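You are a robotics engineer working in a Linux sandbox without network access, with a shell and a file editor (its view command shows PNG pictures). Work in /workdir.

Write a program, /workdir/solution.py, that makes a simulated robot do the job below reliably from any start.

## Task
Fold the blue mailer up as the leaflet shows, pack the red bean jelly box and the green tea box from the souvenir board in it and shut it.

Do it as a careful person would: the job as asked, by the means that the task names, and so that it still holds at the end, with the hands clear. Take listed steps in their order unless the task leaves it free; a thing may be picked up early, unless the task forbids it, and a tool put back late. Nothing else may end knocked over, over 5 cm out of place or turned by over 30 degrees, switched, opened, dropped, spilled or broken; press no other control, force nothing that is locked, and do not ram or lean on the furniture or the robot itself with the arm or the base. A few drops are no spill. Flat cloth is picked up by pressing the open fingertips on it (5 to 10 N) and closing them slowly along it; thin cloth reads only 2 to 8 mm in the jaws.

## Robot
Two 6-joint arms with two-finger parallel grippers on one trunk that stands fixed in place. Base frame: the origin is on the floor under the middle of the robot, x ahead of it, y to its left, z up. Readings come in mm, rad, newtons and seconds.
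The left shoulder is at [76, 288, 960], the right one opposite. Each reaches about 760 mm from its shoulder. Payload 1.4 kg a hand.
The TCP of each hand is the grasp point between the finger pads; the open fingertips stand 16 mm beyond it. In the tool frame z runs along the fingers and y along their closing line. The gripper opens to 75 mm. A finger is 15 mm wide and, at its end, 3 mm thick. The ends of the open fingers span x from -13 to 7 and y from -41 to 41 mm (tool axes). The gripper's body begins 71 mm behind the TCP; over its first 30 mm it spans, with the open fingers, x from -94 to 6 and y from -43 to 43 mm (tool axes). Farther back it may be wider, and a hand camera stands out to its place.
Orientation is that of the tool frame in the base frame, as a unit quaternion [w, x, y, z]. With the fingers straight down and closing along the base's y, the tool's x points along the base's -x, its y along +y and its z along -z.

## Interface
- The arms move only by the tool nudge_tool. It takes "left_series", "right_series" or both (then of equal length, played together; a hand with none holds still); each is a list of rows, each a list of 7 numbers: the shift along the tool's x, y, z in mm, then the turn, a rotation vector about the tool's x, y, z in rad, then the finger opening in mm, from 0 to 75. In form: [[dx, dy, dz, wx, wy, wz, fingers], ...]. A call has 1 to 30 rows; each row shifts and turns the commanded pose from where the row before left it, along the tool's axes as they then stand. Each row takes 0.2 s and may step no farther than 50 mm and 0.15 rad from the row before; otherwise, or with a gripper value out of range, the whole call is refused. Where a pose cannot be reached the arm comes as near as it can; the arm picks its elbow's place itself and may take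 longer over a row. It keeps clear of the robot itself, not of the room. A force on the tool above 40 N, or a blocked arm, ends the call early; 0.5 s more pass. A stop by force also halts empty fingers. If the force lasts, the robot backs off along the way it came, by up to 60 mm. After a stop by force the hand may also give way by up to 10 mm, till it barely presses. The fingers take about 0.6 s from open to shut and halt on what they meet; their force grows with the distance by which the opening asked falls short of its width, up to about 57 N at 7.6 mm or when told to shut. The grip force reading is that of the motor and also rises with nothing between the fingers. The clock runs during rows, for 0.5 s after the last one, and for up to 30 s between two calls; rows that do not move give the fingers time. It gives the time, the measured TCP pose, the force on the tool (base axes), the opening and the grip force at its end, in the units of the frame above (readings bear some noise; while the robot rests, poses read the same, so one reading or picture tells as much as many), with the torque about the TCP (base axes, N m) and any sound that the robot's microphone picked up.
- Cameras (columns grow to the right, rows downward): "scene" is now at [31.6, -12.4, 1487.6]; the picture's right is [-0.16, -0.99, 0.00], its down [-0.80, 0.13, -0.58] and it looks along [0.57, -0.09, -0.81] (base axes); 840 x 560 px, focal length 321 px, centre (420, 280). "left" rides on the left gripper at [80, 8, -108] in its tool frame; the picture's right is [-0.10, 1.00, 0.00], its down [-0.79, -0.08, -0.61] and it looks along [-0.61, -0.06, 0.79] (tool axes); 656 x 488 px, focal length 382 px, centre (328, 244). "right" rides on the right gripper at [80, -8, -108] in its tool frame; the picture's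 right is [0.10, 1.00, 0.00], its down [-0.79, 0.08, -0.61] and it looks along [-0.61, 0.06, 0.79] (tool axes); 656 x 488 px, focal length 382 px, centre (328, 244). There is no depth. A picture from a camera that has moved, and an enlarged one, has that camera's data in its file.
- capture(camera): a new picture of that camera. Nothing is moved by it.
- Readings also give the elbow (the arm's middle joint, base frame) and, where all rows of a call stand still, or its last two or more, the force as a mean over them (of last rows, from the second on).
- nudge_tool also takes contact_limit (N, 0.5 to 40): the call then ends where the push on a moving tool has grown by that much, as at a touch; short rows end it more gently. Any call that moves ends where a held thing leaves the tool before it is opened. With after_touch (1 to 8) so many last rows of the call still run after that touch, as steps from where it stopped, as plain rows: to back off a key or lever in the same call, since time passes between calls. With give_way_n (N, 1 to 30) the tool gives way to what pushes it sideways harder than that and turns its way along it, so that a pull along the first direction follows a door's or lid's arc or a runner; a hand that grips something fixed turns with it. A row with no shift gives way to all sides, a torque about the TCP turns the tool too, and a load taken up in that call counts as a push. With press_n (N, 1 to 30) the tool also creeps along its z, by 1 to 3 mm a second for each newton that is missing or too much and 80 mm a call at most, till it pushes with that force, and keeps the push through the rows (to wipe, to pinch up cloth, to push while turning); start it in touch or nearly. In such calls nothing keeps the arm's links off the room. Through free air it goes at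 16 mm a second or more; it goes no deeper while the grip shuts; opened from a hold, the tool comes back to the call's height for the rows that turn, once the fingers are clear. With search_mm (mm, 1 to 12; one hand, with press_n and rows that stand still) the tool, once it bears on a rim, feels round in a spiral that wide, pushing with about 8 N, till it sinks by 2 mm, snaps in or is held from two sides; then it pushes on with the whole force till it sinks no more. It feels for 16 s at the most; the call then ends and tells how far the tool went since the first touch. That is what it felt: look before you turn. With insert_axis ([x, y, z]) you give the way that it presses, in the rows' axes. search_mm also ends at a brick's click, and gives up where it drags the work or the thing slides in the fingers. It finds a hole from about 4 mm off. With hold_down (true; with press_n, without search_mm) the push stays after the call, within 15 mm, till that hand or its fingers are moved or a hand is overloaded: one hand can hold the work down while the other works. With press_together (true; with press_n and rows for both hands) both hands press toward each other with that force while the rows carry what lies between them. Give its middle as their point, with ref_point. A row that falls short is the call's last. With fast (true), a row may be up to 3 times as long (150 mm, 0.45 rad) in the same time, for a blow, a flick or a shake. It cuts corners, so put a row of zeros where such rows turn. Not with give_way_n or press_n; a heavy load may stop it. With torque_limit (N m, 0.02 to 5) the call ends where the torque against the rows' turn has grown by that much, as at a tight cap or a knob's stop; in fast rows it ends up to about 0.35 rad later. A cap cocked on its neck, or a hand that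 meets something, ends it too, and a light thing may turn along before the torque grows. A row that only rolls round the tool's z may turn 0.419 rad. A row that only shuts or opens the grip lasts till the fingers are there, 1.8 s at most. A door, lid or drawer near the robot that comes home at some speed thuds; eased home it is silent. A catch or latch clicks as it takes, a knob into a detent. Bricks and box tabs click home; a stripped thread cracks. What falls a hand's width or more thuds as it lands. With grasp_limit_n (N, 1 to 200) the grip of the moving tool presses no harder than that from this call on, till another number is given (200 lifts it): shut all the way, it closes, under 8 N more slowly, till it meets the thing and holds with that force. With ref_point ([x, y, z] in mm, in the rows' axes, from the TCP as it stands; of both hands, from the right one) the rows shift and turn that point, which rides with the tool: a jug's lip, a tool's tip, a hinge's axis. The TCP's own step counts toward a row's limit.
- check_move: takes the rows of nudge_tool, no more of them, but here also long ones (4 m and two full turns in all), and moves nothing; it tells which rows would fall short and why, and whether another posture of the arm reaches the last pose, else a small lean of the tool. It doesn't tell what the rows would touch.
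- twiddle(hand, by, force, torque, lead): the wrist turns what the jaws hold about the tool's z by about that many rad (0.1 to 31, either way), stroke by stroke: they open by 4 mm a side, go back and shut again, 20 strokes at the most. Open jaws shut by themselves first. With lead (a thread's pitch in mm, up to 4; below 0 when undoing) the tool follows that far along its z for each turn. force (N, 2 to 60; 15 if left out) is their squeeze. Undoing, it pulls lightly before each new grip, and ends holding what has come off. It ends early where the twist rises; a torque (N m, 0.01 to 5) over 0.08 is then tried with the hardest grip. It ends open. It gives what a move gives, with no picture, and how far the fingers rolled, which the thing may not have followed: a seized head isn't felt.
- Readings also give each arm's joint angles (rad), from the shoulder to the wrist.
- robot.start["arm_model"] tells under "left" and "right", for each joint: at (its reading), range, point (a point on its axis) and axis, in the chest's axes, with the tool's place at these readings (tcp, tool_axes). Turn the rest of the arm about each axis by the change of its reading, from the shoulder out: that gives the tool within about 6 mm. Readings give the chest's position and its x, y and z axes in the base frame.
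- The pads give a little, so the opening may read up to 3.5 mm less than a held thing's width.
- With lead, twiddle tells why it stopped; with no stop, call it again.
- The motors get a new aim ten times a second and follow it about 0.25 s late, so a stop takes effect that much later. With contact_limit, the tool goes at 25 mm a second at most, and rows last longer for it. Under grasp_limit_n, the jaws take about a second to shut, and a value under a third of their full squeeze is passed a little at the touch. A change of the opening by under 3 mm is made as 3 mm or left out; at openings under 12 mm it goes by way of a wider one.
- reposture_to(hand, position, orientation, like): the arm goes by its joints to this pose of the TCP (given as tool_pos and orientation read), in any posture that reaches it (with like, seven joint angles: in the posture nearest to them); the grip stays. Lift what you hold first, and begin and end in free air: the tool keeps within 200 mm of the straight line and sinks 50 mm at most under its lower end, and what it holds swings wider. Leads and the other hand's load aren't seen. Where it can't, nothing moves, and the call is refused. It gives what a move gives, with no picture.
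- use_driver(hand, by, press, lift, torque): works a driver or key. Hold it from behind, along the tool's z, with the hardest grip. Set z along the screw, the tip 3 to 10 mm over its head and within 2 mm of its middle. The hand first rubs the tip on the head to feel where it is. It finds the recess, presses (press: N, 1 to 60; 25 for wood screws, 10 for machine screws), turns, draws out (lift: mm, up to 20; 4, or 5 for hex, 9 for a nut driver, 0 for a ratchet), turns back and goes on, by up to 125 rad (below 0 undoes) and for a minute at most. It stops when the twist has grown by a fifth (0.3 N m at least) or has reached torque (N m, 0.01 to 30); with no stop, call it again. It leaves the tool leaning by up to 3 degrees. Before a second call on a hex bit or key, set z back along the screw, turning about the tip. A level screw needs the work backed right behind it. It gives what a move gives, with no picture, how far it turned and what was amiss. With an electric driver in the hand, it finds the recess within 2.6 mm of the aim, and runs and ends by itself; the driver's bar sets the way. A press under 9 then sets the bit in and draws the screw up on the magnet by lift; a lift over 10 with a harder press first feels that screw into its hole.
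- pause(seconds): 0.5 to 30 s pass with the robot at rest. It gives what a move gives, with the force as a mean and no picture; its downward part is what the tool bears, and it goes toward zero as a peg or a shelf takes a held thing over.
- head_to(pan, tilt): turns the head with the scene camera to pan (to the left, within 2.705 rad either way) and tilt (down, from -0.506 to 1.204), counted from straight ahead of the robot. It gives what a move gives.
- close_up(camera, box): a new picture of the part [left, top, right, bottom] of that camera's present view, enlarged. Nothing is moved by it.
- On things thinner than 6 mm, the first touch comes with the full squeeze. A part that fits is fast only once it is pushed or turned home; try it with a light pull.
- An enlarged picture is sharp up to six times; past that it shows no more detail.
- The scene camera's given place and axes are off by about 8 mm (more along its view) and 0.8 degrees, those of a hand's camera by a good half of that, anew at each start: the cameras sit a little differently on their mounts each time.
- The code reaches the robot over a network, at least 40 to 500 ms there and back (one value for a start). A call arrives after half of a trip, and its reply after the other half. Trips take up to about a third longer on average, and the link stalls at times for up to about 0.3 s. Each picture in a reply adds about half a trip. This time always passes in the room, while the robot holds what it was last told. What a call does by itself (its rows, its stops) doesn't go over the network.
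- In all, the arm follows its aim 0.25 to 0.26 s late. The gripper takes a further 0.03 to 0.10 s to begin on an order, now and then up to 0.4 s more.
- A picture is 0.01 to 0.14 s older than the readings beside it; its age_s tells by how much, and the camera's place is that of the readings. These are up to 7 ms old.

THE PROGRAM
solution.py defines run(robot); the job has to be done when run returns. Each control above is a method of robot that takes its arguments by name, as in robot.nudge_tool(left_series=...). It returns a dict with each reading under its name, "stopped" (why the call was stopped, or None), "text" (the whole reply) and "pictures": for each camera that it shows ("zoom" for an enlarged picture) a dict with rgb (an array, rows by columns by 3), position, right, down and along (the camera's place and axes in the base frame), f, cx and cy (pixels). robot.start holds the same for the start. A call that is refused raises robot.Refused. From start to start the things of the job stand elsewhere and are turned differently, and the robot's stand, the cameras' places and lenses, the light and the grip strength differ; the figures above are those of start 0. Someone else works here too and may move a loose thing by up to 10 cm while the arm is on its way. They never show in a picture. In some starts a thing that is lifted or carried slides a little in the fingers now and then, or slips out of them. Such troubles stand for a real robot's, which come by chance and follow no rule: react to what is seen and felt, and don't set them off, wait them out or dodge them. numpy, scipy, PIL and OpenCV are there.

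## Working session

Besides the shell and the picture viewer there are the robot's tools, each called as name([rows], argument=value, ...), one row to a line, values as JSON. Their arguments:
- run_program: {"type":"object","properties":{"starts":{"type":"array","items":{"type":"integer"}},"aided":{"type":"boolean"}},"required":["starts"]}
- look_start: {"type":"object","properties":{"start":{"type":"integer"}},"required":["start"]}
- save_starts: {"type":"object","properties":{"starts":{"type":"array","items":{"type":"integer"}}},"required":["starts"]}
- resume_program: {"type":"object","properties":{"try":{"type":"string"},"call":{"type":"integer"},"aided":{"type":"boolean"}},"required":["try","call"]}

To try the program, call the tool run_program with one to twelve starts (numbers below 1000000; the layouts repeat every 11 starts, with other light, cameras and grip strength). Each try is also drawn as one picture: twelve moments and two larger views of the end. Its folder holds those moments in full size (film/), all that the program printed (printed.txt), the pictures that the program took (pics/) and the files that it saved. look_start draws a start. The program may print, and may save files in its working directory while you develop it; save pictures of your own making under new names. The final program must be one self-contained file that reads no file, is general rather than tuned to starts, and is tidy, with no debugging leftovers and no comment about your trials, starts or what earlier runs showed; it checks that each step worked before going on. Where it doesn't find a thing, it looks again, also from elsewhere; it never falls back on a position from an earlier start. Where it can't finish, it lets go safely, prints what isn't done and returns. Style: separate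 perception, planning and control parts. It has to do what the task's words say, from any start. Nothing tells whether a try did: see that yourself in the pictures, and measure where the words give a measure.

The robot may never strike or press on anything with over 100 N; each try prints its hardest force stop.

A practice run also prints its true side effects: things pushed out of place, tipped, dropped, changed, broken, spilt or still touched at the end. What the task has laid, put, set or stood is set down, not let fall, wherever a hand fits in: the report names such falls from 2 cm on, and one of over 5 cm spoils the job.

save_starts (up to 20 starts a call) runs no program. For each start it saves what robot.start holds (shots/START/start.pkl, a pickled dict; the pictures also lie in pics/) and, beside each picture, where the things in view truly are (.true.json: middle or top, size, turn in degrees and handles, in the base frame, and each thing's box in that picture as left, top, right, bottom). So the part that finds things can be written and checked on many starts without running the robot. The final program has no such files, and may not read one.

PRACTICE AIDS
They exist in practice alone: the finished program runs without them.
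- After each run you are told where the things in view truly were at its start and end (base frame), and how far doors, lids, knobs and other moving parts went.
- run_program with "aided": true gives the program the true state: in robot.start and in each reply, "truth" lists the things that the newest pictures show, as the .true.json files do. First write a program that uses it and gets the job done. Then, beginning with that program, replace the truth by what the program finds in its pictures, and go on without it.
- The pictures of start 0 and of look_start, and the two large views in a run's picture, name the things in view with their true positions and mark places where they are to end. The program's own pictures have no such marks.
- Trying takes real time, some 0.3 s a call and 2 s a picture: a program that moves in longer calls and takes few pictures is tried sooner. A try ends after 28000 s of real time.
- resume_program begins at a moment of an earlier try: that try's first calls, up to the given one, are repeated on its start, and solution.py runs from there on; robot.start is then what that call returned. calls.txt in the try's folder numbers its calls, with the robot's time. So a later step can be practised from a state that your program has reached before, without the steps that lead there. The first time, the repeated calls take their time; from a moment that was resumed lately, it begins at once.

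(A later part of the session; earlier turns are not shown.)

```bash
cd /workdir && cat src/30_arm.py src/40_vision.py src/42_scene.py
```

```text
# ---------------------------------------------------------------------------
# Arm model
# ---------------------------------------------------------------------------
class Arm:
    """Kinematics of one arm, as read and as it truly stands.

    Joints: azimuth, shoulder, elbow, wrist pitch, wrist yaw, roll (rad).
    """

    LINKS = (20.0, 264.0, 252.3, 73.9)
    FOREARM_BEND = -0.2401
    WRIST_TO_TCP = np.array([44.1, 0, 166.3])
    LOW = np.array([-2.5, -1.53, 0.27, -1.53, -1.53, -2.05])
    HIGH = np.array([2.5, 2.05, 3.05, 1.53, 1.53, 2.05])
    STIFFNESS = np.array([80, 80, 80, 30, 15, 15.0])               # N m / rad
    FRICTION = np.radians([0.22, 0.72, 0.6, 0.42, 0.44, 0.4])      # how far a joint trails its command
    BACKLASH = np.radians([0.14, 0.02, 0.01, 0.02, 0.02, 0.08])
    FLEX = np.radians([0, 0.06, 0.05, 0.45, 0.7, 0])               # per N m of weight
    # Spread of the errors: joint zeros, foot shift, foot tilt, camera shift, camera turn.
    ERROR_SPREAD = np.r_[np.radians([1, 1.5, 1.5, 3, 2, 2]), 8, 5, 5, np.radians([0.6, 0.8]),
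                         5, 4, 6, np.radians([0.4, 0.4, 0.3])]
    # Balls that cover the links, as blends of shoulder, elbow, knuckle, wrist and wrist motor.
    BALLS = np.maximum(0, 1 - np.abs(np.r_[0.3, 0.55, 0.8, np.linspace(1, 2, 6), 2.5, 3, 3.5, 4][:, None] - np.arange(5)))
    UPPER_ARM = slice(0, 4)
    LOWER_ARM = slice(5, None)
    BALL_RADIUS = 35.0

    def __init__(self, hand):
        self.hand = hand
        self.side = 1 if hand == "left" else -1
        self.foot = np.array([60.0, 300 * self.side, 960])
        self.barred = []                    # postures at which the robot found itself in the arm's way
        self.set_errors(np.zeros(len(self.ERROR_SPREAD)))

    def set_errors(self, errors):
        self.errors = errors
        self.misplaced = Frame().turned(from_rotvec([errors[9], errors[10], 0]), self.foot).shifted(errors[6:9])

    def joints(self, reply):
        j, s = reply[self.hand + "_joint angles"], self.side
        return np.array([-s * j[0], j[1], j[3], j[4], s * (j[5] - math.pi / 2), -s * j[6]])

    def chain(self, q):
        """The tool's frame, and a point on each joint's axis with that axis."""
        out = np.array([math.cos(q[0]), math.sin(q[0]), 0])
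        across = np.array([-out[1], out[0], 0])

        def way(angle):
            return math.cos(angle) * Z + math.sin(angle) * out

        pitch = q[1] + q[2] + q[3]
        shoulder = self.foot + self.LINKS[0] * out
        elbow = shoulder + self.LINKS[1] * way(q[1])
        knuckle = elbow + self.LINKS[2] * way(q[1] + q[2] + self.FOREARM_BEND)
        wrist = knuckle + self.LINKS[3] * way(pitch)
        normal = way(pitch - math.pi / 2)
        z = way(pitch) * math.cos(q[4]) + across * math.sin(q[4])
        x = -normal * math.cos(q[5]) - cross(z, normal) * math.sin(q[5])
        R = np.column_stack([x, cross(z, x), z])
        return (Frame(wrist + R @ self.WRIST_TO_TCP, R), np.array([self.foot, shoulder, elbow, knuckle, wrist, wrist]),
                np.array([Z, across, across, across, normal, z]))

    def read_pose(self, q):
        return self.chain(q)[0]

    def postures(self, p, R):
        """For true tool poses: joint readings, their margin to the limits (below 0: out of reach), the balls."""
        l0, l1, l2, l3 = self.LINKS
        R = self.misplaced.R.T @ R
        w = self.misplaced.local(p) - R @ self.WRIST_TO_TCP - self.foot
        azimuth = np.arctan2(w[:, 1], w[:, 0])
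        out = np.c_[np.cos(azimuth), np.sin(azimuth), np.zeros(len(w))]
        x, y, z = R.transpose(2, 0, 1)
        yaw = np.arcsin(np.clip(z[:, 1] * out[:, 0] - z[:, 0] * out[:, 1], -1, 1))
        pitch = (np.arctan2((z * out).sum(1), z[:, 2]) + 0.5) % (2 * math.pi) - 0.5
        r, h = np.hypot(w[:, 0], w[:, 1]) - l0 - l3 * np.sin(pitch), w[:, 2] - l3 * np.cos(pitch)
        span = np.hypot(r, h)
        bend = np.arccos(np.clip((span * span - l1 * l1 - l2 * l2) / (2 * l1 * l2), -1, 1))
        shoulder = np.arctan2(r, h) - np.arctan2(l2 * np.sin(bend), l1 + l2 * np.cos(bend))
        elbow = bend - self.FOREARM_BEND

        def upright(ahead, up):
            return out * ahead[:, None] + Z * up[:, None]

        normal = upright(-np.cos(pitch), np.sin(pitch))
        roll = np.arctan2((normal * y).sum(1), -(normal * x).sum(1))
        q = np.c_[azimuth, shoulder, elbow, pitch - shoulder - elbow, yaw, roll] - self.errors[:6]
        margin = np.minimum(np.minimum(q - self.LOW, self.HIGH - q).min(1), (l1 + l2 - 2 - span) / 60)
        corners = [l0 * out, upright(l0 + l1 * np.sin(shoulder), l1 * np.cos(shoulder)), upright(l0 + r, h), w, w + 66 * normal]
        return q, margin, self.misplaced(self.foot + self.BALLS @ np.stack(corners, 1))

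    def weight_torques(self, q):
        tool, points, axes = self.chain(q)
        masses = ((1, 1.2, (points[1] + points[2]) / 2), (2, 1.0, (points[2] + points[3]) / 2),
                  (3, 0.45, (points[3] + points[4]) / 2), (4, 0.4, points[4]), (5, 0.7, points[4] + 70 * tool.R[:, 2]))
        torques = np.zeros(6)
        for last, kg, centre in masses:
            lever = centre - points
            torques[:last + 1] += (9.81e-3 * kg * (lever[:, 0] * axes[:, 1] - lever[:, 1] * axes[:, 0]))[:last + 1]
        return torques

    def push_torques(self, q, force, at):
        """Joint torques (N m) with which the tool's point `at` exerts this force."""
        tool, points, axes = self.chain(q)
        return np.cross(axes, tool(at) - points) @ force / 1000

    def give(self, q, heading):
        """How far the links stand from the motors' readings; heading is each joint's last way of moving."""
        return self.FLEX * self.weight_torques(q) - self.BACKLASH * heading

    def true_pose(self, q, give=0):
        return self.misplaced @ self.read_pose(q + self.errors[:6] + give)

    def true_camera(self, q, give, mount):
        e = self.errors
        return self.true_pose(q, give) @ Frame(mount.p + e[11:14], from_rotvec(e[14:17]) @ mount.R)

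    def solve(self, pose):
        """Joint readings at which the tool truly stands at a pose, and their margin to the limits."""
        q, margin = (part[0] for part in self.postures(pose.p[None], pose.R[None])[:2])
        return q - self.FLEX * self.weight_torques(q), margin

    def led_pose(self, pose, force, at):
        """Where the command stands while the tool, at this pose, exerts a force."""
        q = self.solve(pose)[0]
        return self.true_pose(q + self.push_torques(q, force, at) / self.STIFFNESS)


# The gripper in the tool's frame. Sections of a finger: distance from its tip, least x, thickness.
TIP = np.array([0, 0, 16.0])
BALL = np.array([0, 0, 12.0])        # middle of the shut fingertips, which poke like a ball of about 4 mm radius
FINGER = np.array([(0, -6, 2.5), (30, -33, 7.5), (58, -58, 20), (74, -94, 29), (87, -94, 29)])
FINGER_EDGE = 6.5
FINGER_LINES = np.array([(x, side, z) for side in SIDES for x, z in ((3, 13), (3, -60), (-3, 13), (-66, -58))], float)
BLOCKS = np.array([[(-94, -47, -100), (7, 47, -71)], [(-74, -30, -195), (-14, 30, -100)],
                   [(-14, -12, -135), (70, 12, -105)], [(66, -22, -140), (100, 22, -102)]], float)


def hand_hulls(opening):
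    """Corners of the gripper's convex pieces."""
    fingers = [np.array([(x, side * (opening / 2 + y), TIP[2] - back) for back, least, thick in pair
                         for y in (0, thick) for x in (least, FINGER_EDGE)])
               for side in SIDES for pair in zip(FINGER, FINGER[1:])]
    return fingers + [np.array([(x, y, z) for z in block[:, 2] for y in block[:, 1] for x in block[:, 0]])
                      for block in BLOCKS]


def hand_distance(points, opening):
    """About how far points (in the tool's frame) lie outside the gripper."""
    def outside(*excess):
        return np.sqrt(sum(np.maximum(e, 0) ** 2 for e in excess)) + np.minimum(np.maximum.reduce(excess), 0)

    x, y, z = points[..., 0], np.abs(points[..., 1]), points[..., 2]
    back, across = TIP[2] - z, y - opening / 2
    least, thick = (np.interp(back, FINGER[:, 0], FINGER[:, k]) for k in (1, 2))
    distance = outside(np.maximum(x - FINGER_EDGE, 0.74 * (least - x)), np.maximum(-across, across - thick),
                       np.maximum(-back, back - FINGER[-1, 0]))
    for low, high in BLOCKS:
        distance = np.minimum(distance, outside(np.maximum(low[0] - x, x - high[0]), y - high[1],
                                                np.maximum(low[2] - z, z - high[2])))
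    return distance


# ---------------------------------------------------------------------------
# Perception
# ---------------------------------------------------------------------------
class Picture:
    def __init__(self, shot):
        self.rgb = cv2.GaussianBlur(shot["rgb"].astype(np.float32), (0, 0), 0.8)
        axes = Rotation.from_matrix(np.column_stack([shot["right"], shot["down"], shot["along"]])).as_matrix()
        self.camera = Frame(shot["position"], axes)
        self.f = shot["f"]
        self.centre = np.array([shot["cx"], shot["cy"]]) - 0.5
        self.hidden = np.zeros(self.rgb.shape[:2], np.uint8)

    def project(self, points, camera=None):
        d = (camera or self.camera).local(points)
        return self.centre + self.f * d[..., :2] / np.maximum(d[..., 2:], 1)

    def holds(self, uv):
        h, w = self.hidden.shape
        return (uv[..., 0] > 1) & (uv[..., 0] < w - 2) & (uv[..., 1] > 1) & (uv[..., 1] < h - 2)

    def shows(self, uv):
        return self.holds(uv) & (sample(self.hidden, uv) == 0)

    def mask(self, hulls):
        mask = np.zeros_like(self.hidden)
        for hull in hulls:
            if self.camera.local(hull)[:, 2].max() > 1:
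                cv2.fillConvexPoly(mask, cv2.convexHull(self.project(hull).round().astype(np.int32)), 255)
        return mask

    def hide(self, hulls, grow):
        self.hidden |= cv2.dilate(self.mask(hulls), np.ones((2 * grow + 1, 2 * grow + 1), np.uint8))


def sample(image, uv):
    if not uv.size:
        return np.zeros(uv.shape[:-1] + image.shape[2:])
    flat = uv.reshape(len(uv), -1, 2).astype(np.float32)
    values = cv2.remap(image, flat, None, cv2.INTER_LINEAR, borderMode=cv2.BORDER_REPLICATE)
    return values.reshape(uv.shape[:-1] + image.shape[2:])


def blueness(rgb):
    return (rgb[..., 2] - rgb[..., 0]) / (rgb[..., 2] + rgb[..., 0] + 20)


def find_edges(picture, uv, normals, reach, level):
    """How far along each normal (pixels) the blue card ends, and where such an end was found."""
    s = np.arange(-reach - 4, reach + 2.01, 0.5)
    lines = uv[:, None] + normals[:, None] * s[None, :, None]
    rgb, seen = sample(picture.rgb, lines), picture.shows(lines)
    blue, total = rgb[..., 2] - rgb[..., 0], rgb[..., 2] + rgb[..., 0] + 20
    step = blue[:, 6:-6] - blue[:, 10:-2]
    drop = step / total[:, :-12]
    good = (blue[:, :-12] / total[:, :-12] > level - 0.12) & seen[:, :-12] & seen[:, 12:] & seen[:, 8:-4] & (drop > 0.04)
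    good[:, 1:-1] &= (step[:, 1:-1] >= step[:, :-2]) & (step[:, 1:-1] >= step[:, 2:])
    good[:, [0, -1]] = False
    s = s[8:-4]
    best = np.clip(np.argmax(good * np.minimum(drop, 0.12) * (1 - 0.6 * np.abs(s) / reach), 1), 1, len(s) - 2)
    rows = np.arange(len(best))
    a, b, c = step[rows, best - 1], step[rows, best], step[rows, best + 1]
    return s[best] + 0.25 * np.clip((a - c) / np.minimum(a - 2 * b + c, -1e-6), -2, 2), good[rows, best]


def nudged(camera, x):
    """The camera shifted by x[:3] and turned by x[3:] / 300 about a point as far ahead as its fingertips."""
    return camera.turned(from_rotvec(x[3:] / 300), camera([0, 0, 130])).shifted(x[:3])


def nudge_between(a, b):
    return np.r_[b([0, 0, 130]) - a([0, 0, 130]), 300 * to_rotvec(b.R @ a.R.T)]


def register_blank(picture, camera, reaches, spread):
    """Fits the camera's frame (given in the mailer's) to the flat blank's outline.

    Returns that frame, the information matrix of the fit and the share of the visible outline that was found.
    """
    edges = EDGES[EDGES[:, 5] == 0]
    points = np.c_[edges[:, 1:3], np.full(len(edges), CARD)]
    outward = np.c_[edges[:, 3:5], np.zeros(len(edges))]
    grid = picture.project([(x, y, CARD) for x in range(-80, 81, 10) for y in range(-110, 220, 10)], camera)
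    grid = grid[picture.shows(grid)]
    if len(grid) < 20:
        return camera, np.zeros((6, 6)), 0
    level = np.median(blueness(sample(picture.rgb, grid)))
    prior = np.diag(1 / np.repeat(spread, 3) ** 2)
    x = np.zeros(6)
    for reach in reaches:
        now = nudged(camera, x)
        uv = picture.project(points, now)
        along = picture.project(points + np.cross(Z, outward), now) - uv
        normals = along[:, ::-1] * [-1, 1] / (np.linalg.norm(along, axis=1, keepdims=True) + 1e-9)
        normals *= np.sign(((picture.project(points + outward, now) - uv) * normals).sum(1, keepdims=True))
        offset, found = find_edges(picture, uv, normals, reach, level)
        visible = picture.shows(uv) & (now.local(points)[:, 2] > 30)
        found &= now.local(points)[:, 2] > 30
        target = (uv + normals * offset[:, None])[found]

        def misfit(x):
            return ((picture.project(points[found], nudged(camera, x)) - target) * normals[found]).sum(1)

        for _ in range(3):
            r = misfit(x)
            J = np.array([(misfit(x + 0.1 * d) - r) / 0.1 for d in np.eye(6)]).T
            weight = (1 + (4 * r / reach) ** 2) ** -1.5 / (3 * (reach / 4) ** 2)
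            information = J.T @ (J * weight[:, None])
            x -= np.linalg.solve(information + prior, J.T @ (weight * r) + prior @ x)
    return nudged(camera, x), information, (np.abs(r) < 1.5).sum() / max(visible.sum(), 40)


Sighting = namedtuple("Sighting", "hand q give mount camera information")


def gauss_newton(misfit, x, rounds):
    for _ in range(rounds):
        r = misfit(x)
        J = np.array([(misfit(x + 0.01 * d) - r) / 0.01 for d in np.eye(len(x))]).T
        step = np.linalg.solve(J.T @ J, J.T @ r)
        x = min((x - share * step for share in (1, 0.7, 0.5)), key=lambda x: np.linalg.norm(misfit(x)))
        if np.abs(step).max() < 0.03:
            break
    return x


def calibrate(arms, sightings, guess, spread):
    """Finds both arms' errors and the blank's frame from hand pictures of the blank; returns that frame."""
    count = len(Arm.ERROR_SPREAD)
    weights = [np.linalg.cholesky(np.linalg.inv(np.linalg.inv(s.information + 1e-4 * np.eye(6)) + 0.3 * np.eye(6))).T
               for s in sightings]

    def apply(u):
        for k, arm in enumerate(arms.values()):
            arm.set_errors(u[4 + k * count:4 + (k + 1) * count] * Arm.ERROR_SPREAD)
        return Frame(guess.p + u[:3] * spread[:3], turn(Z, u[3] * spread[3]) @ guess.R)

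    def misfit(u):
        into_blank = apply(u).inverse()
        parts = [w @ nudge_between(s.camera, into_blank @ arms[s.hand].true_camera(s.q, s.give, s.mount))
                 for s, w in zip(sightings, weights)]
        return np.concatenate([r / (1 + r @ r / 40) ** 0.25 for r in parts] + [u])

    start = np.concatenate([np.zeros(4)] + [arm.errors / Arm.ERROR_SPREAD for arm in arms.values()])
    return apply(gauss_newton(misfit, start, 10))


class TopView:
    """A picture laid out flat at the table's height; rows run along x and columns along y."""

    LOW, HIGH, STEP = np.array([100, -900]), np.array([1000, 900]), 3

    def __init__(self, picture, height):
        grid = np.mgrid[self.LOW[0]:self.HIGH[0]:self.STEP, self.LOW[1]:self.HIGH[1]:self.STEP].transpose(1, 2, 0)
        self.points = np.dstack([grid, np.full(grid.shape[:2], height)])
        uv = picture.project(self.points)
        self.rgb, self.seen = sample(picture.rgb, uv), picture.shows(uv)

    def covered(self, outlines):
        mask = np.zeros(self.seen.shape, np.uint8)
        for outline in outlines:
            cv2.fillPoly(mask, [((outline[:, :2] - self.LOW)[:, ::-1] / self.STEP).round().astype(np.int32)], 1)
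        return mask > 0


def grown(mask, by):
    """A mask widened by so many pixels, or narrowed if that is below 0."""
    disc = cv2.getStructuringElement(cv2.MORPH_ELLIPSE, (2 * abs(by) + 1, 2 * abs(by) + 1))
    return (cv2.dilate if by > 0 else cv2.erode)(mask.astype(np.uint8), disc) > 0


def spot_mailer(picture, mailer, yaws):
    """About where a mailer of this shape stands, turned by one of these angles, or None."""
    view, eye = TopView(picture, mailer.frame.p[2]), picture.camera.p
    blue = (np.clip((blueness(view.rgb) - 0.03) / 0.05, -1, 1) * view.seen).astype(np.float32)
    blue = cv2.copyMakeBorder(cv2.resize(blue, None, fx=0.5, fy=0.5, interpolation=cv2.INTER_AREA), 65, 65, 65, 65, cv2.BORDER_CONSTANT)
    best, frame = 0.35, None
    for yaw in yaws:
        turned = mailer.moved(mailer.frame.turned(turn(Z, yaw), mailer.frame.p))
        shadows = [eye + (outline - eye) * (eye[2] - mailer.frame.p[2]) / (eye[2] - outline[:, 2:]) for outline in turned.outlines()]
        shape = view.covered(shadow - mailer.frame.p + view.points[130, 130] for shadow in shadows)[:261:2, :261:2]
        template = (2.0 * shape - grown(shape, 5)).astype(np.float32)
        _, score, _, (column, row) = cv2.minMaxLoc(cv2.matchTemplate(blue, template, cv2.TM_CCORR) / np.abs(template).sum())
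        if score > best:
            best, frame = score, Frame(view.points[2 * row, 2 * column], turned.frame.R)
    return frame


def map_table(picture, blank):
    """The table top's outline, and points on the rims of the things that lie on it beside the blank."""
    view = TopView(picture, blank.frame.p[2])
    shade = np.log(cv2.GaussianBlur(view.rgb, (0, 0), 1) + 10)
    card = grown(view.covered(blank.outlines()), 6)
    unlike = shade - np.median(shade[grown(card, 10) & ~card & view.seen], 0)
    light = unlike.mean(2)
    slope = np.linalg.norm(np.gradient(shade, axis=(0, 1)), axis=0).max(2)
    bare = (np.abs(unlike - light[..., None]).max(2) < 0.15) & (np.abs(light + 0.1) < 0.55) & (slope < 0.045) & view.seen
    labels = cv2.connectedComponents(grown(bare | card, -3).astype(np.uint8))[1]
    bare = grown(grown(bare, -5) & (labels == np.median(labels[card])), 5) & ~card
    outline = cv2.convexHull(view.points[bare, :2].astype(np.float32))[:, 0]
    rims = grown(view.covered([outline]) & view.seen, -8) & ~card & (slope > 0.055)
    labels = cv2.connectedComponents(grown(rims, 3).astype(np.uint8))[1]
    return outline, thinned(view.points[rims & (np.bincount(labels[rims], minlength=1)[labels] > 150)], 14)
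```

```bash
cd /workdir && cat src/43_goods.py src/44_tracker.py
```

```text
# Each box: about how large it is, and weights of red, green and blue that are all above 0 for its colour.
GOODS = {"red bean jelly box": ((85, 35, 21), [(1, -1.9, 0), (1, 0, -1.6)]),
         "green tea box": ((76, 42, 21), [(-1.05, 1, 0), (0, 1, -1.15)])}
BOARD = 6.0
CUBE = np.array(list(product((-0.5, 0.5), (-0.5, 0.5), (0, 1))))
COMPASS = turns(Z, np.arange(0, 360, 5))[:, :2, 0]


class Good(namedtuple("Good", "name frame size")):
    """A box as it lies; its frame is under its middle, with x along it."""

    def corners(self, margin=0):
        return self.frame(CUBE * np.add(self.size, (2 * margin, 2 * margin, 0)))

    def skin(self):
        return self.frame(np.mgrid[-0.5:0.5:7j, -0.5:0.5:4j, 0:1:2j].reshape(3, -1).T * self.size)


def tinted(picture, name, region):
    """The pixels in a box's colour within the hull of some points."""
    return ((picture.rgb @ np.transpose(GOODS[name][1])).min(2) > 2) & (picture.hidden == 0) & (picture.mask([region]) > 0)


def patches(picture, name, region):
    """The patches in a box's colour that are not much too small for it, largest first: each one's hull and about where it lies."""
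    mask = tinted(picture, name, region)
    labels = cv2.connectedComponents(grown(mask, 2).astype(np.uint8))[1] * mask
    sizes = np.bincount(labels[mask], minlength=1)
    for label in (label for label in np.argsort(-sizes)[:4] if sizes[label] > 5):
        hull = cv2.convexHull(np.argwhere(labels == label)[:, ::-1].astype(np.float32))[:, 0]
        ray = picture.camera.R @ [*(np.mean([hull.min(0), hull.max(0)], 0) - picture.centre) / picture.f, 1]
        depth = (region[:, 2].min() + 15 - picture.camera.p[2]) / ray[2]
        if sizes[label] * (depth / picture.f) ** 2 > 120:
            yield hull, picture.camera.p + ray * depth


def fit_good(picture, name, hull, foot):
    """The box, flat or on its side, whose silhouette is most like a hull, and by how many millimetres they differ."""
    scale = picture.f / picture.camera.local(foot)[2]
    reach = (hull @ COMPASS.T).max(0) + 1.5
    fits = []
    for size, yaw in product(np.take(GOODS[name][0], [(0, 1, 2), (0, 2, 1)]), range(0, 180, 30)):
        def shaped(x):
            return Good(name, Frame(foot + (*x[:2], 0), turn(Z, yaw + x[2])), size + x[3:])

        def misfit(x):
            uv = picture.project(shaped(x).corners())
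            beyond = ((uv @ COMPASS.T).max(0) - reach) / scale
            plain = np.where(picture.shows(uv), 0.3 + 0.7 * CUBE[:, 2], 0.02)          # its foot mirrors what it stands on
            beyond *= np.where(beyond > 0, plain[(uv @ COMPASS.T).argmax(0)], 1)
            return np.r_[beyond / (1 + beyond ** 2 / 4) ** 0.25 / 3, x[:3] / 100, x[3:] / size * 15]

        x = gauss_newton(misfit, np.zeros(6), 6)
        fits.append((shaped(x), np.linalg.norm(misfit(x)) / 3 + 0.3 * (size[2] > size.min())))
    return min(fits, key=lambda fit: fit[1])


def _cut_map():
    image = np.full((430, 470), 255, np.uint8)
    for k, panel in enumerate(PANELS.values()):
        cv2.fillPoly(image, [np.round(panel.outline - CUT_CORNER).astype(np.int32)], k)
    return image


CUT_CORNER = np.array([-235, -130])
CUT_MAP = _cut_map()
COVER = {name: np.array(list(product(range(-60, 61, 10), range(*span, 10), [0]))) for name, span in (("lid", (135, 220)), ("tuck", (240, 280)))}
TUCKED = 57               # from this angle of the lid on, its tuck flap reaches behind the front wall
ROLLED = 78               # a side wall that is not rolled over the ears springs back to less than this
Borders = namedtuple("Borders", "panel points world uv normals lengths ends inner")       # `ends`: the blue ends there, else only the shade changes


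def held(angles):
    """The angles at which rolled side walls hold the creases round them."""
    fixed = {}
    for s in SUFFIX.values():
        if angles["outer" + s] > ROLLED:
            fixed |= {"outer" + s: 90, "top" + s: 83, "inner" + s: 96, "fear" + s: 90, "bear" + s: 90, "front": 88.5, "back": 89}
            if angles["lid"] > 25 and angles["wing" + s] > 60:
                fixed["wing" + s] = 98
    if fixed and angles["lid"] > TUCKED and angles["tuck"] > 80:
        fixed["tuck"] = np.interp(angles["lid"], (TUCKED, 72, 91), (105, 101, 88))
    return fixed


def plausible(frame, angles):
    """The nearest shape that the card can have."""
    angles = angles | {"lid": min(angles["lid"], 91), "tuck": min(angles["tuck"], 80)} | held(angles)
    slope = {"floor": 0}
    for name in NAMES[1:]:
        angles[name] = max(angles[name], -slope[PANELS[name].parent])
        slope[name] = slope[PANELS[name].parent] + angles[name]
    return Mailer(frame, angles)


def loose(mailer):
    """The creases that no rolled wall holds."""
    return [name for name in NAMES[1:] if name not in held(mailer.angles)]


def reshaped(mailer, change, names=()):
    """The mailer shifted, turned and with these creases bent by so much more."""
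    frame = Frame(mailer.frame.p + (*change[:2], 0), turn(Z, change[2]) @ mailer.frame.R)
    return plausible(frame, mailer.angles | {name: mailer.angles[name] + by for name, by in zip(names, change[3:])})


def stacked(mailer):
    return np.array([frame.p for frame in mailer.panels.values()]), np.array([frame.R for frame in mailer.panels.values()])


class MailerFit:
    """Fits the mailer's place and creases to its silhouette, its cut edges and the changes of shade in a picture."""

    WIDTH = 5.0             # a millimetre of border counts as much as so many square millimetres of silhouette

    def __init__(self, picture, likely):
        self.picture, self.likely = picture, likely
        self.scale = picture.f / picture.camera.local(likely[0].frame.p)[2]
        red, _, blue = picture.rgb.transpose(2, 0, 1)
        bluish = picture.rgb[blueness(picture.rgb) >= min(0.05, blueness(picture.rgb).max())]
        card = np.clip((blue - red - (np.median(blueness(bluish)) - 0.13) * (blue + red)) / (0.08 * (blue + red) + 6), -1, 1)
        card = np.maximum(card, -1.5 * picture.rgb.max(2) / np.percentile(bluish[:, 2], 80)) * (picture.hidden == 0)
        self.probe = max(2.0, 1.6 * self.scale)
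        clear = ~grown(card < -0.6, round(2 * self.probe))
        self.maps = cv2.GaussianBlur(np.dstack([card, np.log(blue + 15), clear]), (0, 0), 0.45 * self.probe)
        self.coarse = cv2.resize(card, None, fx=0.5, fy=0.5, interpolation=cv2.INTER_AREA)

    def _first_hits(self, eyes, axes, uv):
        """Which panel each pixel shows (-1 for none), and how far away."""
        picture = self.picture
        rays = (axes.transpose(0, 2, 1) @ picture.camera.R @ np.c_[(uv - picture.centre) / picture.f, np.ones(len(uv))].T).astype(np.float32)
        depth = -eyes[:, 2:].astype(np.float32) / (rays[:, 2] + 1e-9)
        x, y = ((eyes[:, k:k + 1] - CUT_CORNER[k]).astype(np.float32) + rays[:, k] * depth for k in (0, 1))
        hit = cv2.remap(CUT_MAP, x, y, cv2.INTER_NEAREST, borderMode=cv2.BORDER_REPLICATE) == np.arange(len(NAMES))[:, None]
        depth = np.where(hit, depth, np.inf)
        return np.where(hit.any(0), depth.argmin(0), -1), depth.min(0)

    def borders(self, mailer, edges):
        """The visible edges of the card's faces."""
        picture = self.picture
        origins, axes = stacked(mailer)
        eyes = np.einsum("ki,kij->kj", picture.camera.p - origins, axes)
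        panel = edges[:, 0].astype(int)
        sight = eyes[panel] - np.c_[edges[:, 1:3], np.zeros(len(edges))]
        cut = (edges[:, 5] == 0) & ((sight[:, :2] * edges[:, 3:5]).sum(1) > 0.4 * np.linalg.norm(sight, axis=1))
        face = np.sign(np.r_[sight[:, 2], -sight[cut, 2]])
        edges, panel, cut = (np.concatenate([a, a[cut]]) for a in (edges, panel, cut))
        points = np.c_[edges[:, 1:3], face * CARD / 2]
        world = origins[panel] + np.einsum("nij,nj->ni", axes[panel], points)
        uv = picture.project(world)
        along = picture.project(world + axes[panel, :, 1] * edges[:, 3:4] - axes[panel, :, 0] * edges[:, 4:5]) - uv
        lengths = np.linalg.norm(along, axis=1) + 1e-9
        normals = along[:, ::-1] * [-1, 1] * (face / lengths)[:, None]
        probes = np.vstack([uv + normals * self.probe * 1.5 * k for k in (-1, 0, 1)])
        (within, on, beyond), (_, depth, _) = (a.reshape(3, -1) for a in self._first_hits(eyes, axes, probes))
        ends = cut | (beyond < 0)
        rolled = [NAMES.index(name) for name in held(mailer.angles) if "ear" in name]
        shaded = (len(rolled) == 4) & ((panel == NAMES.index("tuck")) | (panel == NAMES.index("lid")) & (edges[:, 3] != 0))
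        good = ((on == panel) | (depth > picture.camera.local(world)[:, 2] - 5)) & (within >= 0) & (ends | shaded) & picture.shows(uv)
        good &= ~np.isin(panel, rolled)
        lengths *= np.where((panel == NAMES.index("front")) & (face * axes[panel, 2, 2] < -0.12), 0.3, 1)     # lies in deep shadow
        return Borders(panel[good], points[good], world[good], uv[good], normals[good], lengths[good] / self.scale, ends[good], beyond[good] >= 0)

    def evidence(self, borders, offsets):
        """How clearly (up to 1) the picture shows each border so many pixels beyond its place."""
        lines = borders.uv[:, None] + borders.normals[:, None] * offsets[:, None]
        a, b = (sample(self.maps, lines + borders.normals[:, None] * self.probe * k) for k in (-1, 1))
        shade = np.tanh(np.abs(a[..., 1] - b[..., 1]) / 0.12) * a[..., 2] * b[..., 2]
        return np.where(borders.ends[:, None], (a[..., 0] - b[..., 0]) / 2, shade)

    def score(self, mailer):
        mask = np.zeros(self.coarse.shape, np.uint8)
        outlines = [frame(OUTLINES[name] + Z * math.copysign(CARD / 2, frame.local(self.picture.camera.p)[2])) for name, frame in mailer.panels.items()]
        corners = np.vstack(outlines)
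        for polygon in np.split((self.picture.project(corners) * 4 - 2).astype(np.int32), np.cumsum([len(o) for o in outlines])[:-1]):
            cv2.fillPoly(mask, [polygon], 1, shift=3)
        total = cv2.mean(self.coarse, mask)[0] * cv2.countNonZero(mask) * (2 / self.scale) ** 2
        borders = self.borders(mailer, EDGES[::2])
        total += 10 * self.WIDTH * (borders.lengths * borders.inner * np.where(borders.ends, 1, 0.8)) @ (self.evidence(borders, np.zeros(1))[:, 0] - 0.3)
        if mailer.angles["lid"] > 45:
            cover = np.vstack([mailer.panels[name](points) for name, points in COVER.items()])
            uv = self.picture.project(cover[cover[:, 2] > mailer.frame.p[2] + 63])
            total += 50 * (sample(self.maps, uv)[:, 0] - 1) @ self.picture.shows(uv)
        surprise = np.min([[abs(mailer.angles[name] - other.angles[name]) for name in NAMES[1:]] for other in self.likely], 0)
        return total - 25 * np.log1p((surprise / 4) ** 2).sum()

    def placed(self, mailer, low):
        """Searches the neighbourhood for the place at which most of the low ends of the blue are found."""
        borders = self.borders(mailer, EDGES)
        world, normals, lengths = (a[borders.ends][::2] for a in (borders.world, borders.normals * self.probe * 1.5, borders.lengths))
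        if not len(world):
            return mailer
        weights = lengths * np.exp((mailer.frame.p[2] - world[:, 2]) / low)
        shifts = np.array(list(product(np.arange(-42, 43, 2), repeat=2)))
        best, change = -np.inf, None
        for yaw in np.arange(-7, 8):
            points = Frame().turned(turn(Z, yaw), mailer.frame.p)(world)
            uv = self.picture.project(points)
            uv = uv + np.tensordot(shifts, [self.picture.project(points + way) - uv for way in (X, Y)], 1)
            scores = (sample(self.maps[..., 0], uv - normals) - sample(self.maps[..., 0], uv + normals)) @ weights
            if scores.max() > best:
                best, change = scores.max(), (*shifts[scores.argmax()], yaw)
        return reshaped(mailer, change)

    def creased(self, mailer):
        for name in NAMES[1:]:
            if name.startswith("outer") or name in loose(mailer) and not name.startswith("top"):
                names = (name, PANELS[name].parent)[:1 + name.startswith("inner")]
                step, most = (1.5, 93) if name == "lid" else (3, 125)
                least = 36 if name == "tuck" and all(other.angles[name] > 50 for other in self.likely) else -30
                angles = np.arange(least + mailer.angles[name] % step, most, step)
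                mailer = max([mailer] + [plausible(mailer.frame, mailer.angles | dict.fromkeys(names, a)) for a in angles], key=self.score)
        return mailer

    def refined(self, mailer):
        """Also tells what share of the blue's ends lies where it should."""
        names = [name for name in loose(mailer) if abs(mailer.angles[name]) > 1]
        start, change, share = mailer, np.zeros(len(names) + 3), 0
        for reach in self.probe * np.array([4, 2.5, 1.5, 1.5]):
            borders = self.borders(mailer, EDGES)
            if borders.ends.sum() < 20:
                break
            offsets = np.linspace(-reach, reach, 25)
            evidence = self.evidence(borders, offsets)
            best = np.argmax(evidence - 0.1 * (offsets / reach) ** 2, 1)
            found = np.clip(evidence.max(1) - 0.2, 0, 0.5) * (np.abs(offsets[best]) < reach)
            weights = np.sqrt(found * borders.lengths * np.where(borders.ends, 1, 0.2))
            targets = borders.uv + borders.normals * offsets[best, None]
            share = np.average((found > 0.1) & (np.abs(offsets[best]) < self.probe), weights=borders.lengths * borders.ends)

            def misfit(change):
                origins, axes = stacked(reshaped(start, change, names))
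                uv = self.picture.project(origins[borders.panel] + np.einsum("nij,nj->ni", axes[borders.panel], borders.points))
                r = ((uv - targets) * borders.normals).sum(1) * 3 / reach
                return np.r_[weights * r / (1 + r ** 2) ** 0.25, change / 3]

            change = gauss_newton(misfit, change, 2)
            mailer = reshaped(start, change, names)
        return mailer, share

    def best(self):
        def score(fit):
            return self.score(fit[0])

        first = max((self.refined(self.creased(self.placed(other, 70))) for other in self.likely), key=score)
        return max(first, self.refined(self.creased(self.placed(first[0], 70 if held(first[0].angles) else 30))), key=score)
```

```bash
cd /workdir && cp -r src dev/src_ctx15a && cp solution.py dev/sol_088.py && cp dev/aid.py dev/aid_088.py && cat dev/mock.py dev/mockall.sh dev/sub.py; ls dev | tr '\n' ' '; python -m pyflakes --version; python -m pycodestyle --version; python --version
```

```text
# kinematic dry run of the whole job: python dev/mock.py start...
import sys,os,time,glob,json,pickle,traceback
ARGS=sys.argv[1:]
for f in sorted(glob.glob('/workdir/src/[1-8]*.py'))+['/workdir/dev/aid.py']: exec(compile(open(f).read(),f,'exec'))
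os.chdir('/workdir/tmp'); print=_print
class Mock:
    class Refused(Exception): pass
    def __init__(s,n):
        s.start=pickle.load(open(f'/workdir/shots/{n}/start.pkl','rb')); s.r=dict(s.start); s.arms={h:Arm(h) for h in HANDS}; s.t=0; s.n=0
        for t in json.load(open(f'/workdir/shots/{n}/pics/000_scene.true.json'))['things']: TRUTH[t['name'].replace('blue mailer ','')]=t
    def nudge_tool(s,**k):
        s.n+=1; s.t+=0.7+0.2*max(len(k.get(h+'_series',[])) for h in HANDS); s.r=dict(s.r,stopped=None)
        for h,a in s.arms.items():
            P=a.read_pose(a.joints(s.r)); assert len(k.get(h+'_series',[]))<=30
            for r in k.get(h+'_series',[]):
                assert np.linalg.norm(r[:3])<=50 and np.linalg.norm(r[3:6])<=.15 and 0<=r[6]<=75,r
                P=P@Frame(r[:3],from_rotvec(r[3:6])); q,m,_=a.postures(P.p[None],P.R[None]); q=q[0]; z=a.side
                if m[0]<-0.02: print('  MOCK beyond limit',h,s.n,m,q)
                s.r[h+'_joint angles']=[-z*q[0],q[1],0,q[2],q[3],z*q[4]+math.pi/2,-z*q[5]]; s.r[h+'_grip_width']=max(r[6],2)
        return s.r
    def capture(s,**k): return s.r
    def pause(s,seconds): s.t+=seconds; return s.r
def begin(robot):
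    _mod(); job,T,G=pickle.load(open(min(glob.glob(f'/workdir/runs/083_start{22+int(n)}/ck_*.pkl'),key=lambda f:int(f.split('_')[-1][:-4])),'rb')); TRUTH.clear(); TRUTH.update(T); DEV['G']=G
    b=Body(robot); j=Job(Eyes(b),Hands(b,job.room),Mailer(job.mailer.frame)); j.loose=job.loose; return j
def mark(s,tag,*a,**k):
    if tag.startswith('STEP'):
        w,c=tag[5:].split(':'); w=w.split(); c=c.split(); (float(c[2])>6 or 'flatten' in w) and print(f"{w[0][:3]}-{w[-1][:5]}:{c[0][0]}{float(c[1]):.0f}"+(f'+{float(c[2])-float(c[1]):.0f}' if float(c[2])>float(c[1])+1 else ''),end=' ',flush=True)
Skills.mark=mark; Job.look=lambda s:s.clear(); Job.look_for_goods=lambda s:0; Eyes.is_under_hand=lambda *a:True; Skills.check_held=lambda *a:0
def board_gap(m,way):
    t=TRUTH['souvenir board']; B=DEV['G']@Frame(t.get('top',t.get('centre')),turn(Z,t['yaw'])); c=m.frame.local(m.card().points); c=c[c[:,2]<20]
    return min((np.abs(B.local(f(c))[:,:2])-np.array(t['size'][:2])/2).max(1).min() for f in way)
def _s(s,w):
    r=_s0(s,w)
    if s.mailer.angles['fearL']==19: s.mailer=s.mailer.bent({'fearL':36})
    return r
def _s0(s,w): g=w[-1]; print(f'({g.p[0]:.0f},{g.p[1]:.0f},{yaw_of(g):.0f}|{board_gap(s.mailer,w):.0f})',end=' '); return _slide(s,w)
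Skills.slide=_s
_pack=Skills.pack
def _p(s,route,good,x): _pack(s,route,good,x); s.packed[good.name]=s.loose.pop(good.name)._replace(frame=Frame(x,turn(Z,90))).corners()
Skills.pack=_p
_carry=Hands.carry
def _w(s,hand,pose,load,m):
    d=s.body.drives[hand]; t=time.time(); c,w=s.room.carry_way(d.arm,d.pose,pose,m.card(),s.solid(hand),load); T=cKDTree(m.card().points)
    if w: print(f'carry {c:.0f} z',round(max(p(TIP)[2]-s.room.table for p in w)),'gap',round(min(T.query(p(load))[0].min() for p in w)),round(min(T.query(p(hand_skin(40)))[0].min() for p in w)),f'{time.time()-t:.1f}s',end=' ')
    _carry(s,hand,pose,load,m)
Hands.carry=_w
_shut=Skills.shut
def _sh(s,r): _shut(s,r); s.pressed_home=True
Skills.shut=_sh
Body.clicked=property(lambda s:True,lambda s,v:None); Body.miss=lambda s,h:np.zeros(3); TRIES=5
for n in ARGS:
    r=Mock(int(n)); t=time.time(); print('start',n,end=' ')
    try: begin(r).work(); print('ok',end=' ')
    except Exception as e: print('EXC',repr(e)[:200],[(f.name,f.lineno) for f in traceback.extract_tb(e.__traceback__)][1:])
    print(f'{r.n} calls {r.t:.0f}s cpu {time.time()-t:.0f}')
cd /workdir; (OMP_NUM_THREADS=1 python dev/mock.py 0 1 2 3 4 5 > /tmp/m0.txt 2>&1 &  OMP_NUM_THREADS=1 python dev/mock.py 6 7 8 9 10 > /tmp/m1.txt 2>&1; wait); cat /tmp/m0.txt /tmp/m1.txt | cut -c1-700
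def sub(p,*pairs):
    s=open(p).read()
    for a,b in pairs:
        assert s.count(a)==1,(a,s.count(a))
        s=s.replace(a,b)
    open(p,'w').write(s)
def cut(p,a,b,new):
    s=open(p).read(); i=s.index(a); j=s.index(b,i) if b else len(s); open(p,'w').write(s[:i]+new+s[j:])
aid.py aid_088.py cal.py cal1.py cal2.py cal3.py cal_0.pkl cal_1.pkl cal_10.pkl calx.py ck.py data.py dbg.py draw.py e1.py e10.py e11.py e12.py e13.py e14.py e15.py e16.py e17.py e18.py e19.py e2.py e20.py e21.py e22.py e23.py e24.py e25.py e26.py e27.py e28.py e29.py e3.py e30.py e31.py e32.py e33.py e34.py e35.py e4.py e40.py e41.py e42.py e43.py e44.py e5.py e6.py e7.py e8.py e9.py fail.py fr1.py gds.py geo.py job_ctx5.py job_ctx7a.py job_ctx7b.py job_ctx7c.py job_ctx8a.py job_ctx9a.py job_ctx9b.py kp.py last.sh lg.py lib0.py lift_pinch.py lk.py mk.sh mock.py mockall.sh mon.sh mont.py ob.py ob2.py off.py ops.py show.py sol_088.py src_ctx10a src_ctx11a src_ctx12a src_ctx13a src_ctx14a src_ctx15a sub.py tail.py tip1.py top.py trk.py util.py why.py Python 3.13.15
python3.13: No module named pyflakes
python3.13: No module named pycodestyle
```

```bash
cd /workdir && python - <<'E'
from dev.sub import sub
sub('dev/mock.py',("s.t=0; s.n=0\n","s.t=0; s.n=0; import hashlib; s.h=hashlib.md5()\n"),
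("        s.n+=1; s.t+=0.7","        s.h.update(repr({a:np.round(b,3).tolist() for a,b in k.items()}).encode()); s.n+=1; s.t+=0.7"),
("cpu {time.time()-t:.0f}')","cpu {time.time()-t:.0f}',r.h.hexdigest()[:8])"))
E
bash dev/mockall.sh > /dev/null; cat /tmp/m0.txt /tmp/m1.txt > /tmp/base.txt; awk '{print $2, $(NF-6),$(NF-5),$(NF-3),$NF}' /tmp/base.txt
```

```text
0 ok 380 943s 3d877b70
1 ok 383 940s 77a1af42
2 ok 388 952s 123f1eec
3 ok 392 957s dafa228c
4 ok 380 940s 5b838653
5 ok 374 929s c0fe53a7
6 ok 393 975s 6f36de23
7 ok 434 1049s 65d3c40e
8 ok 420 1022s 4184b667
9 ok 436 1065s 5fa512aa
10 ok 385 950s b17e11bb
```

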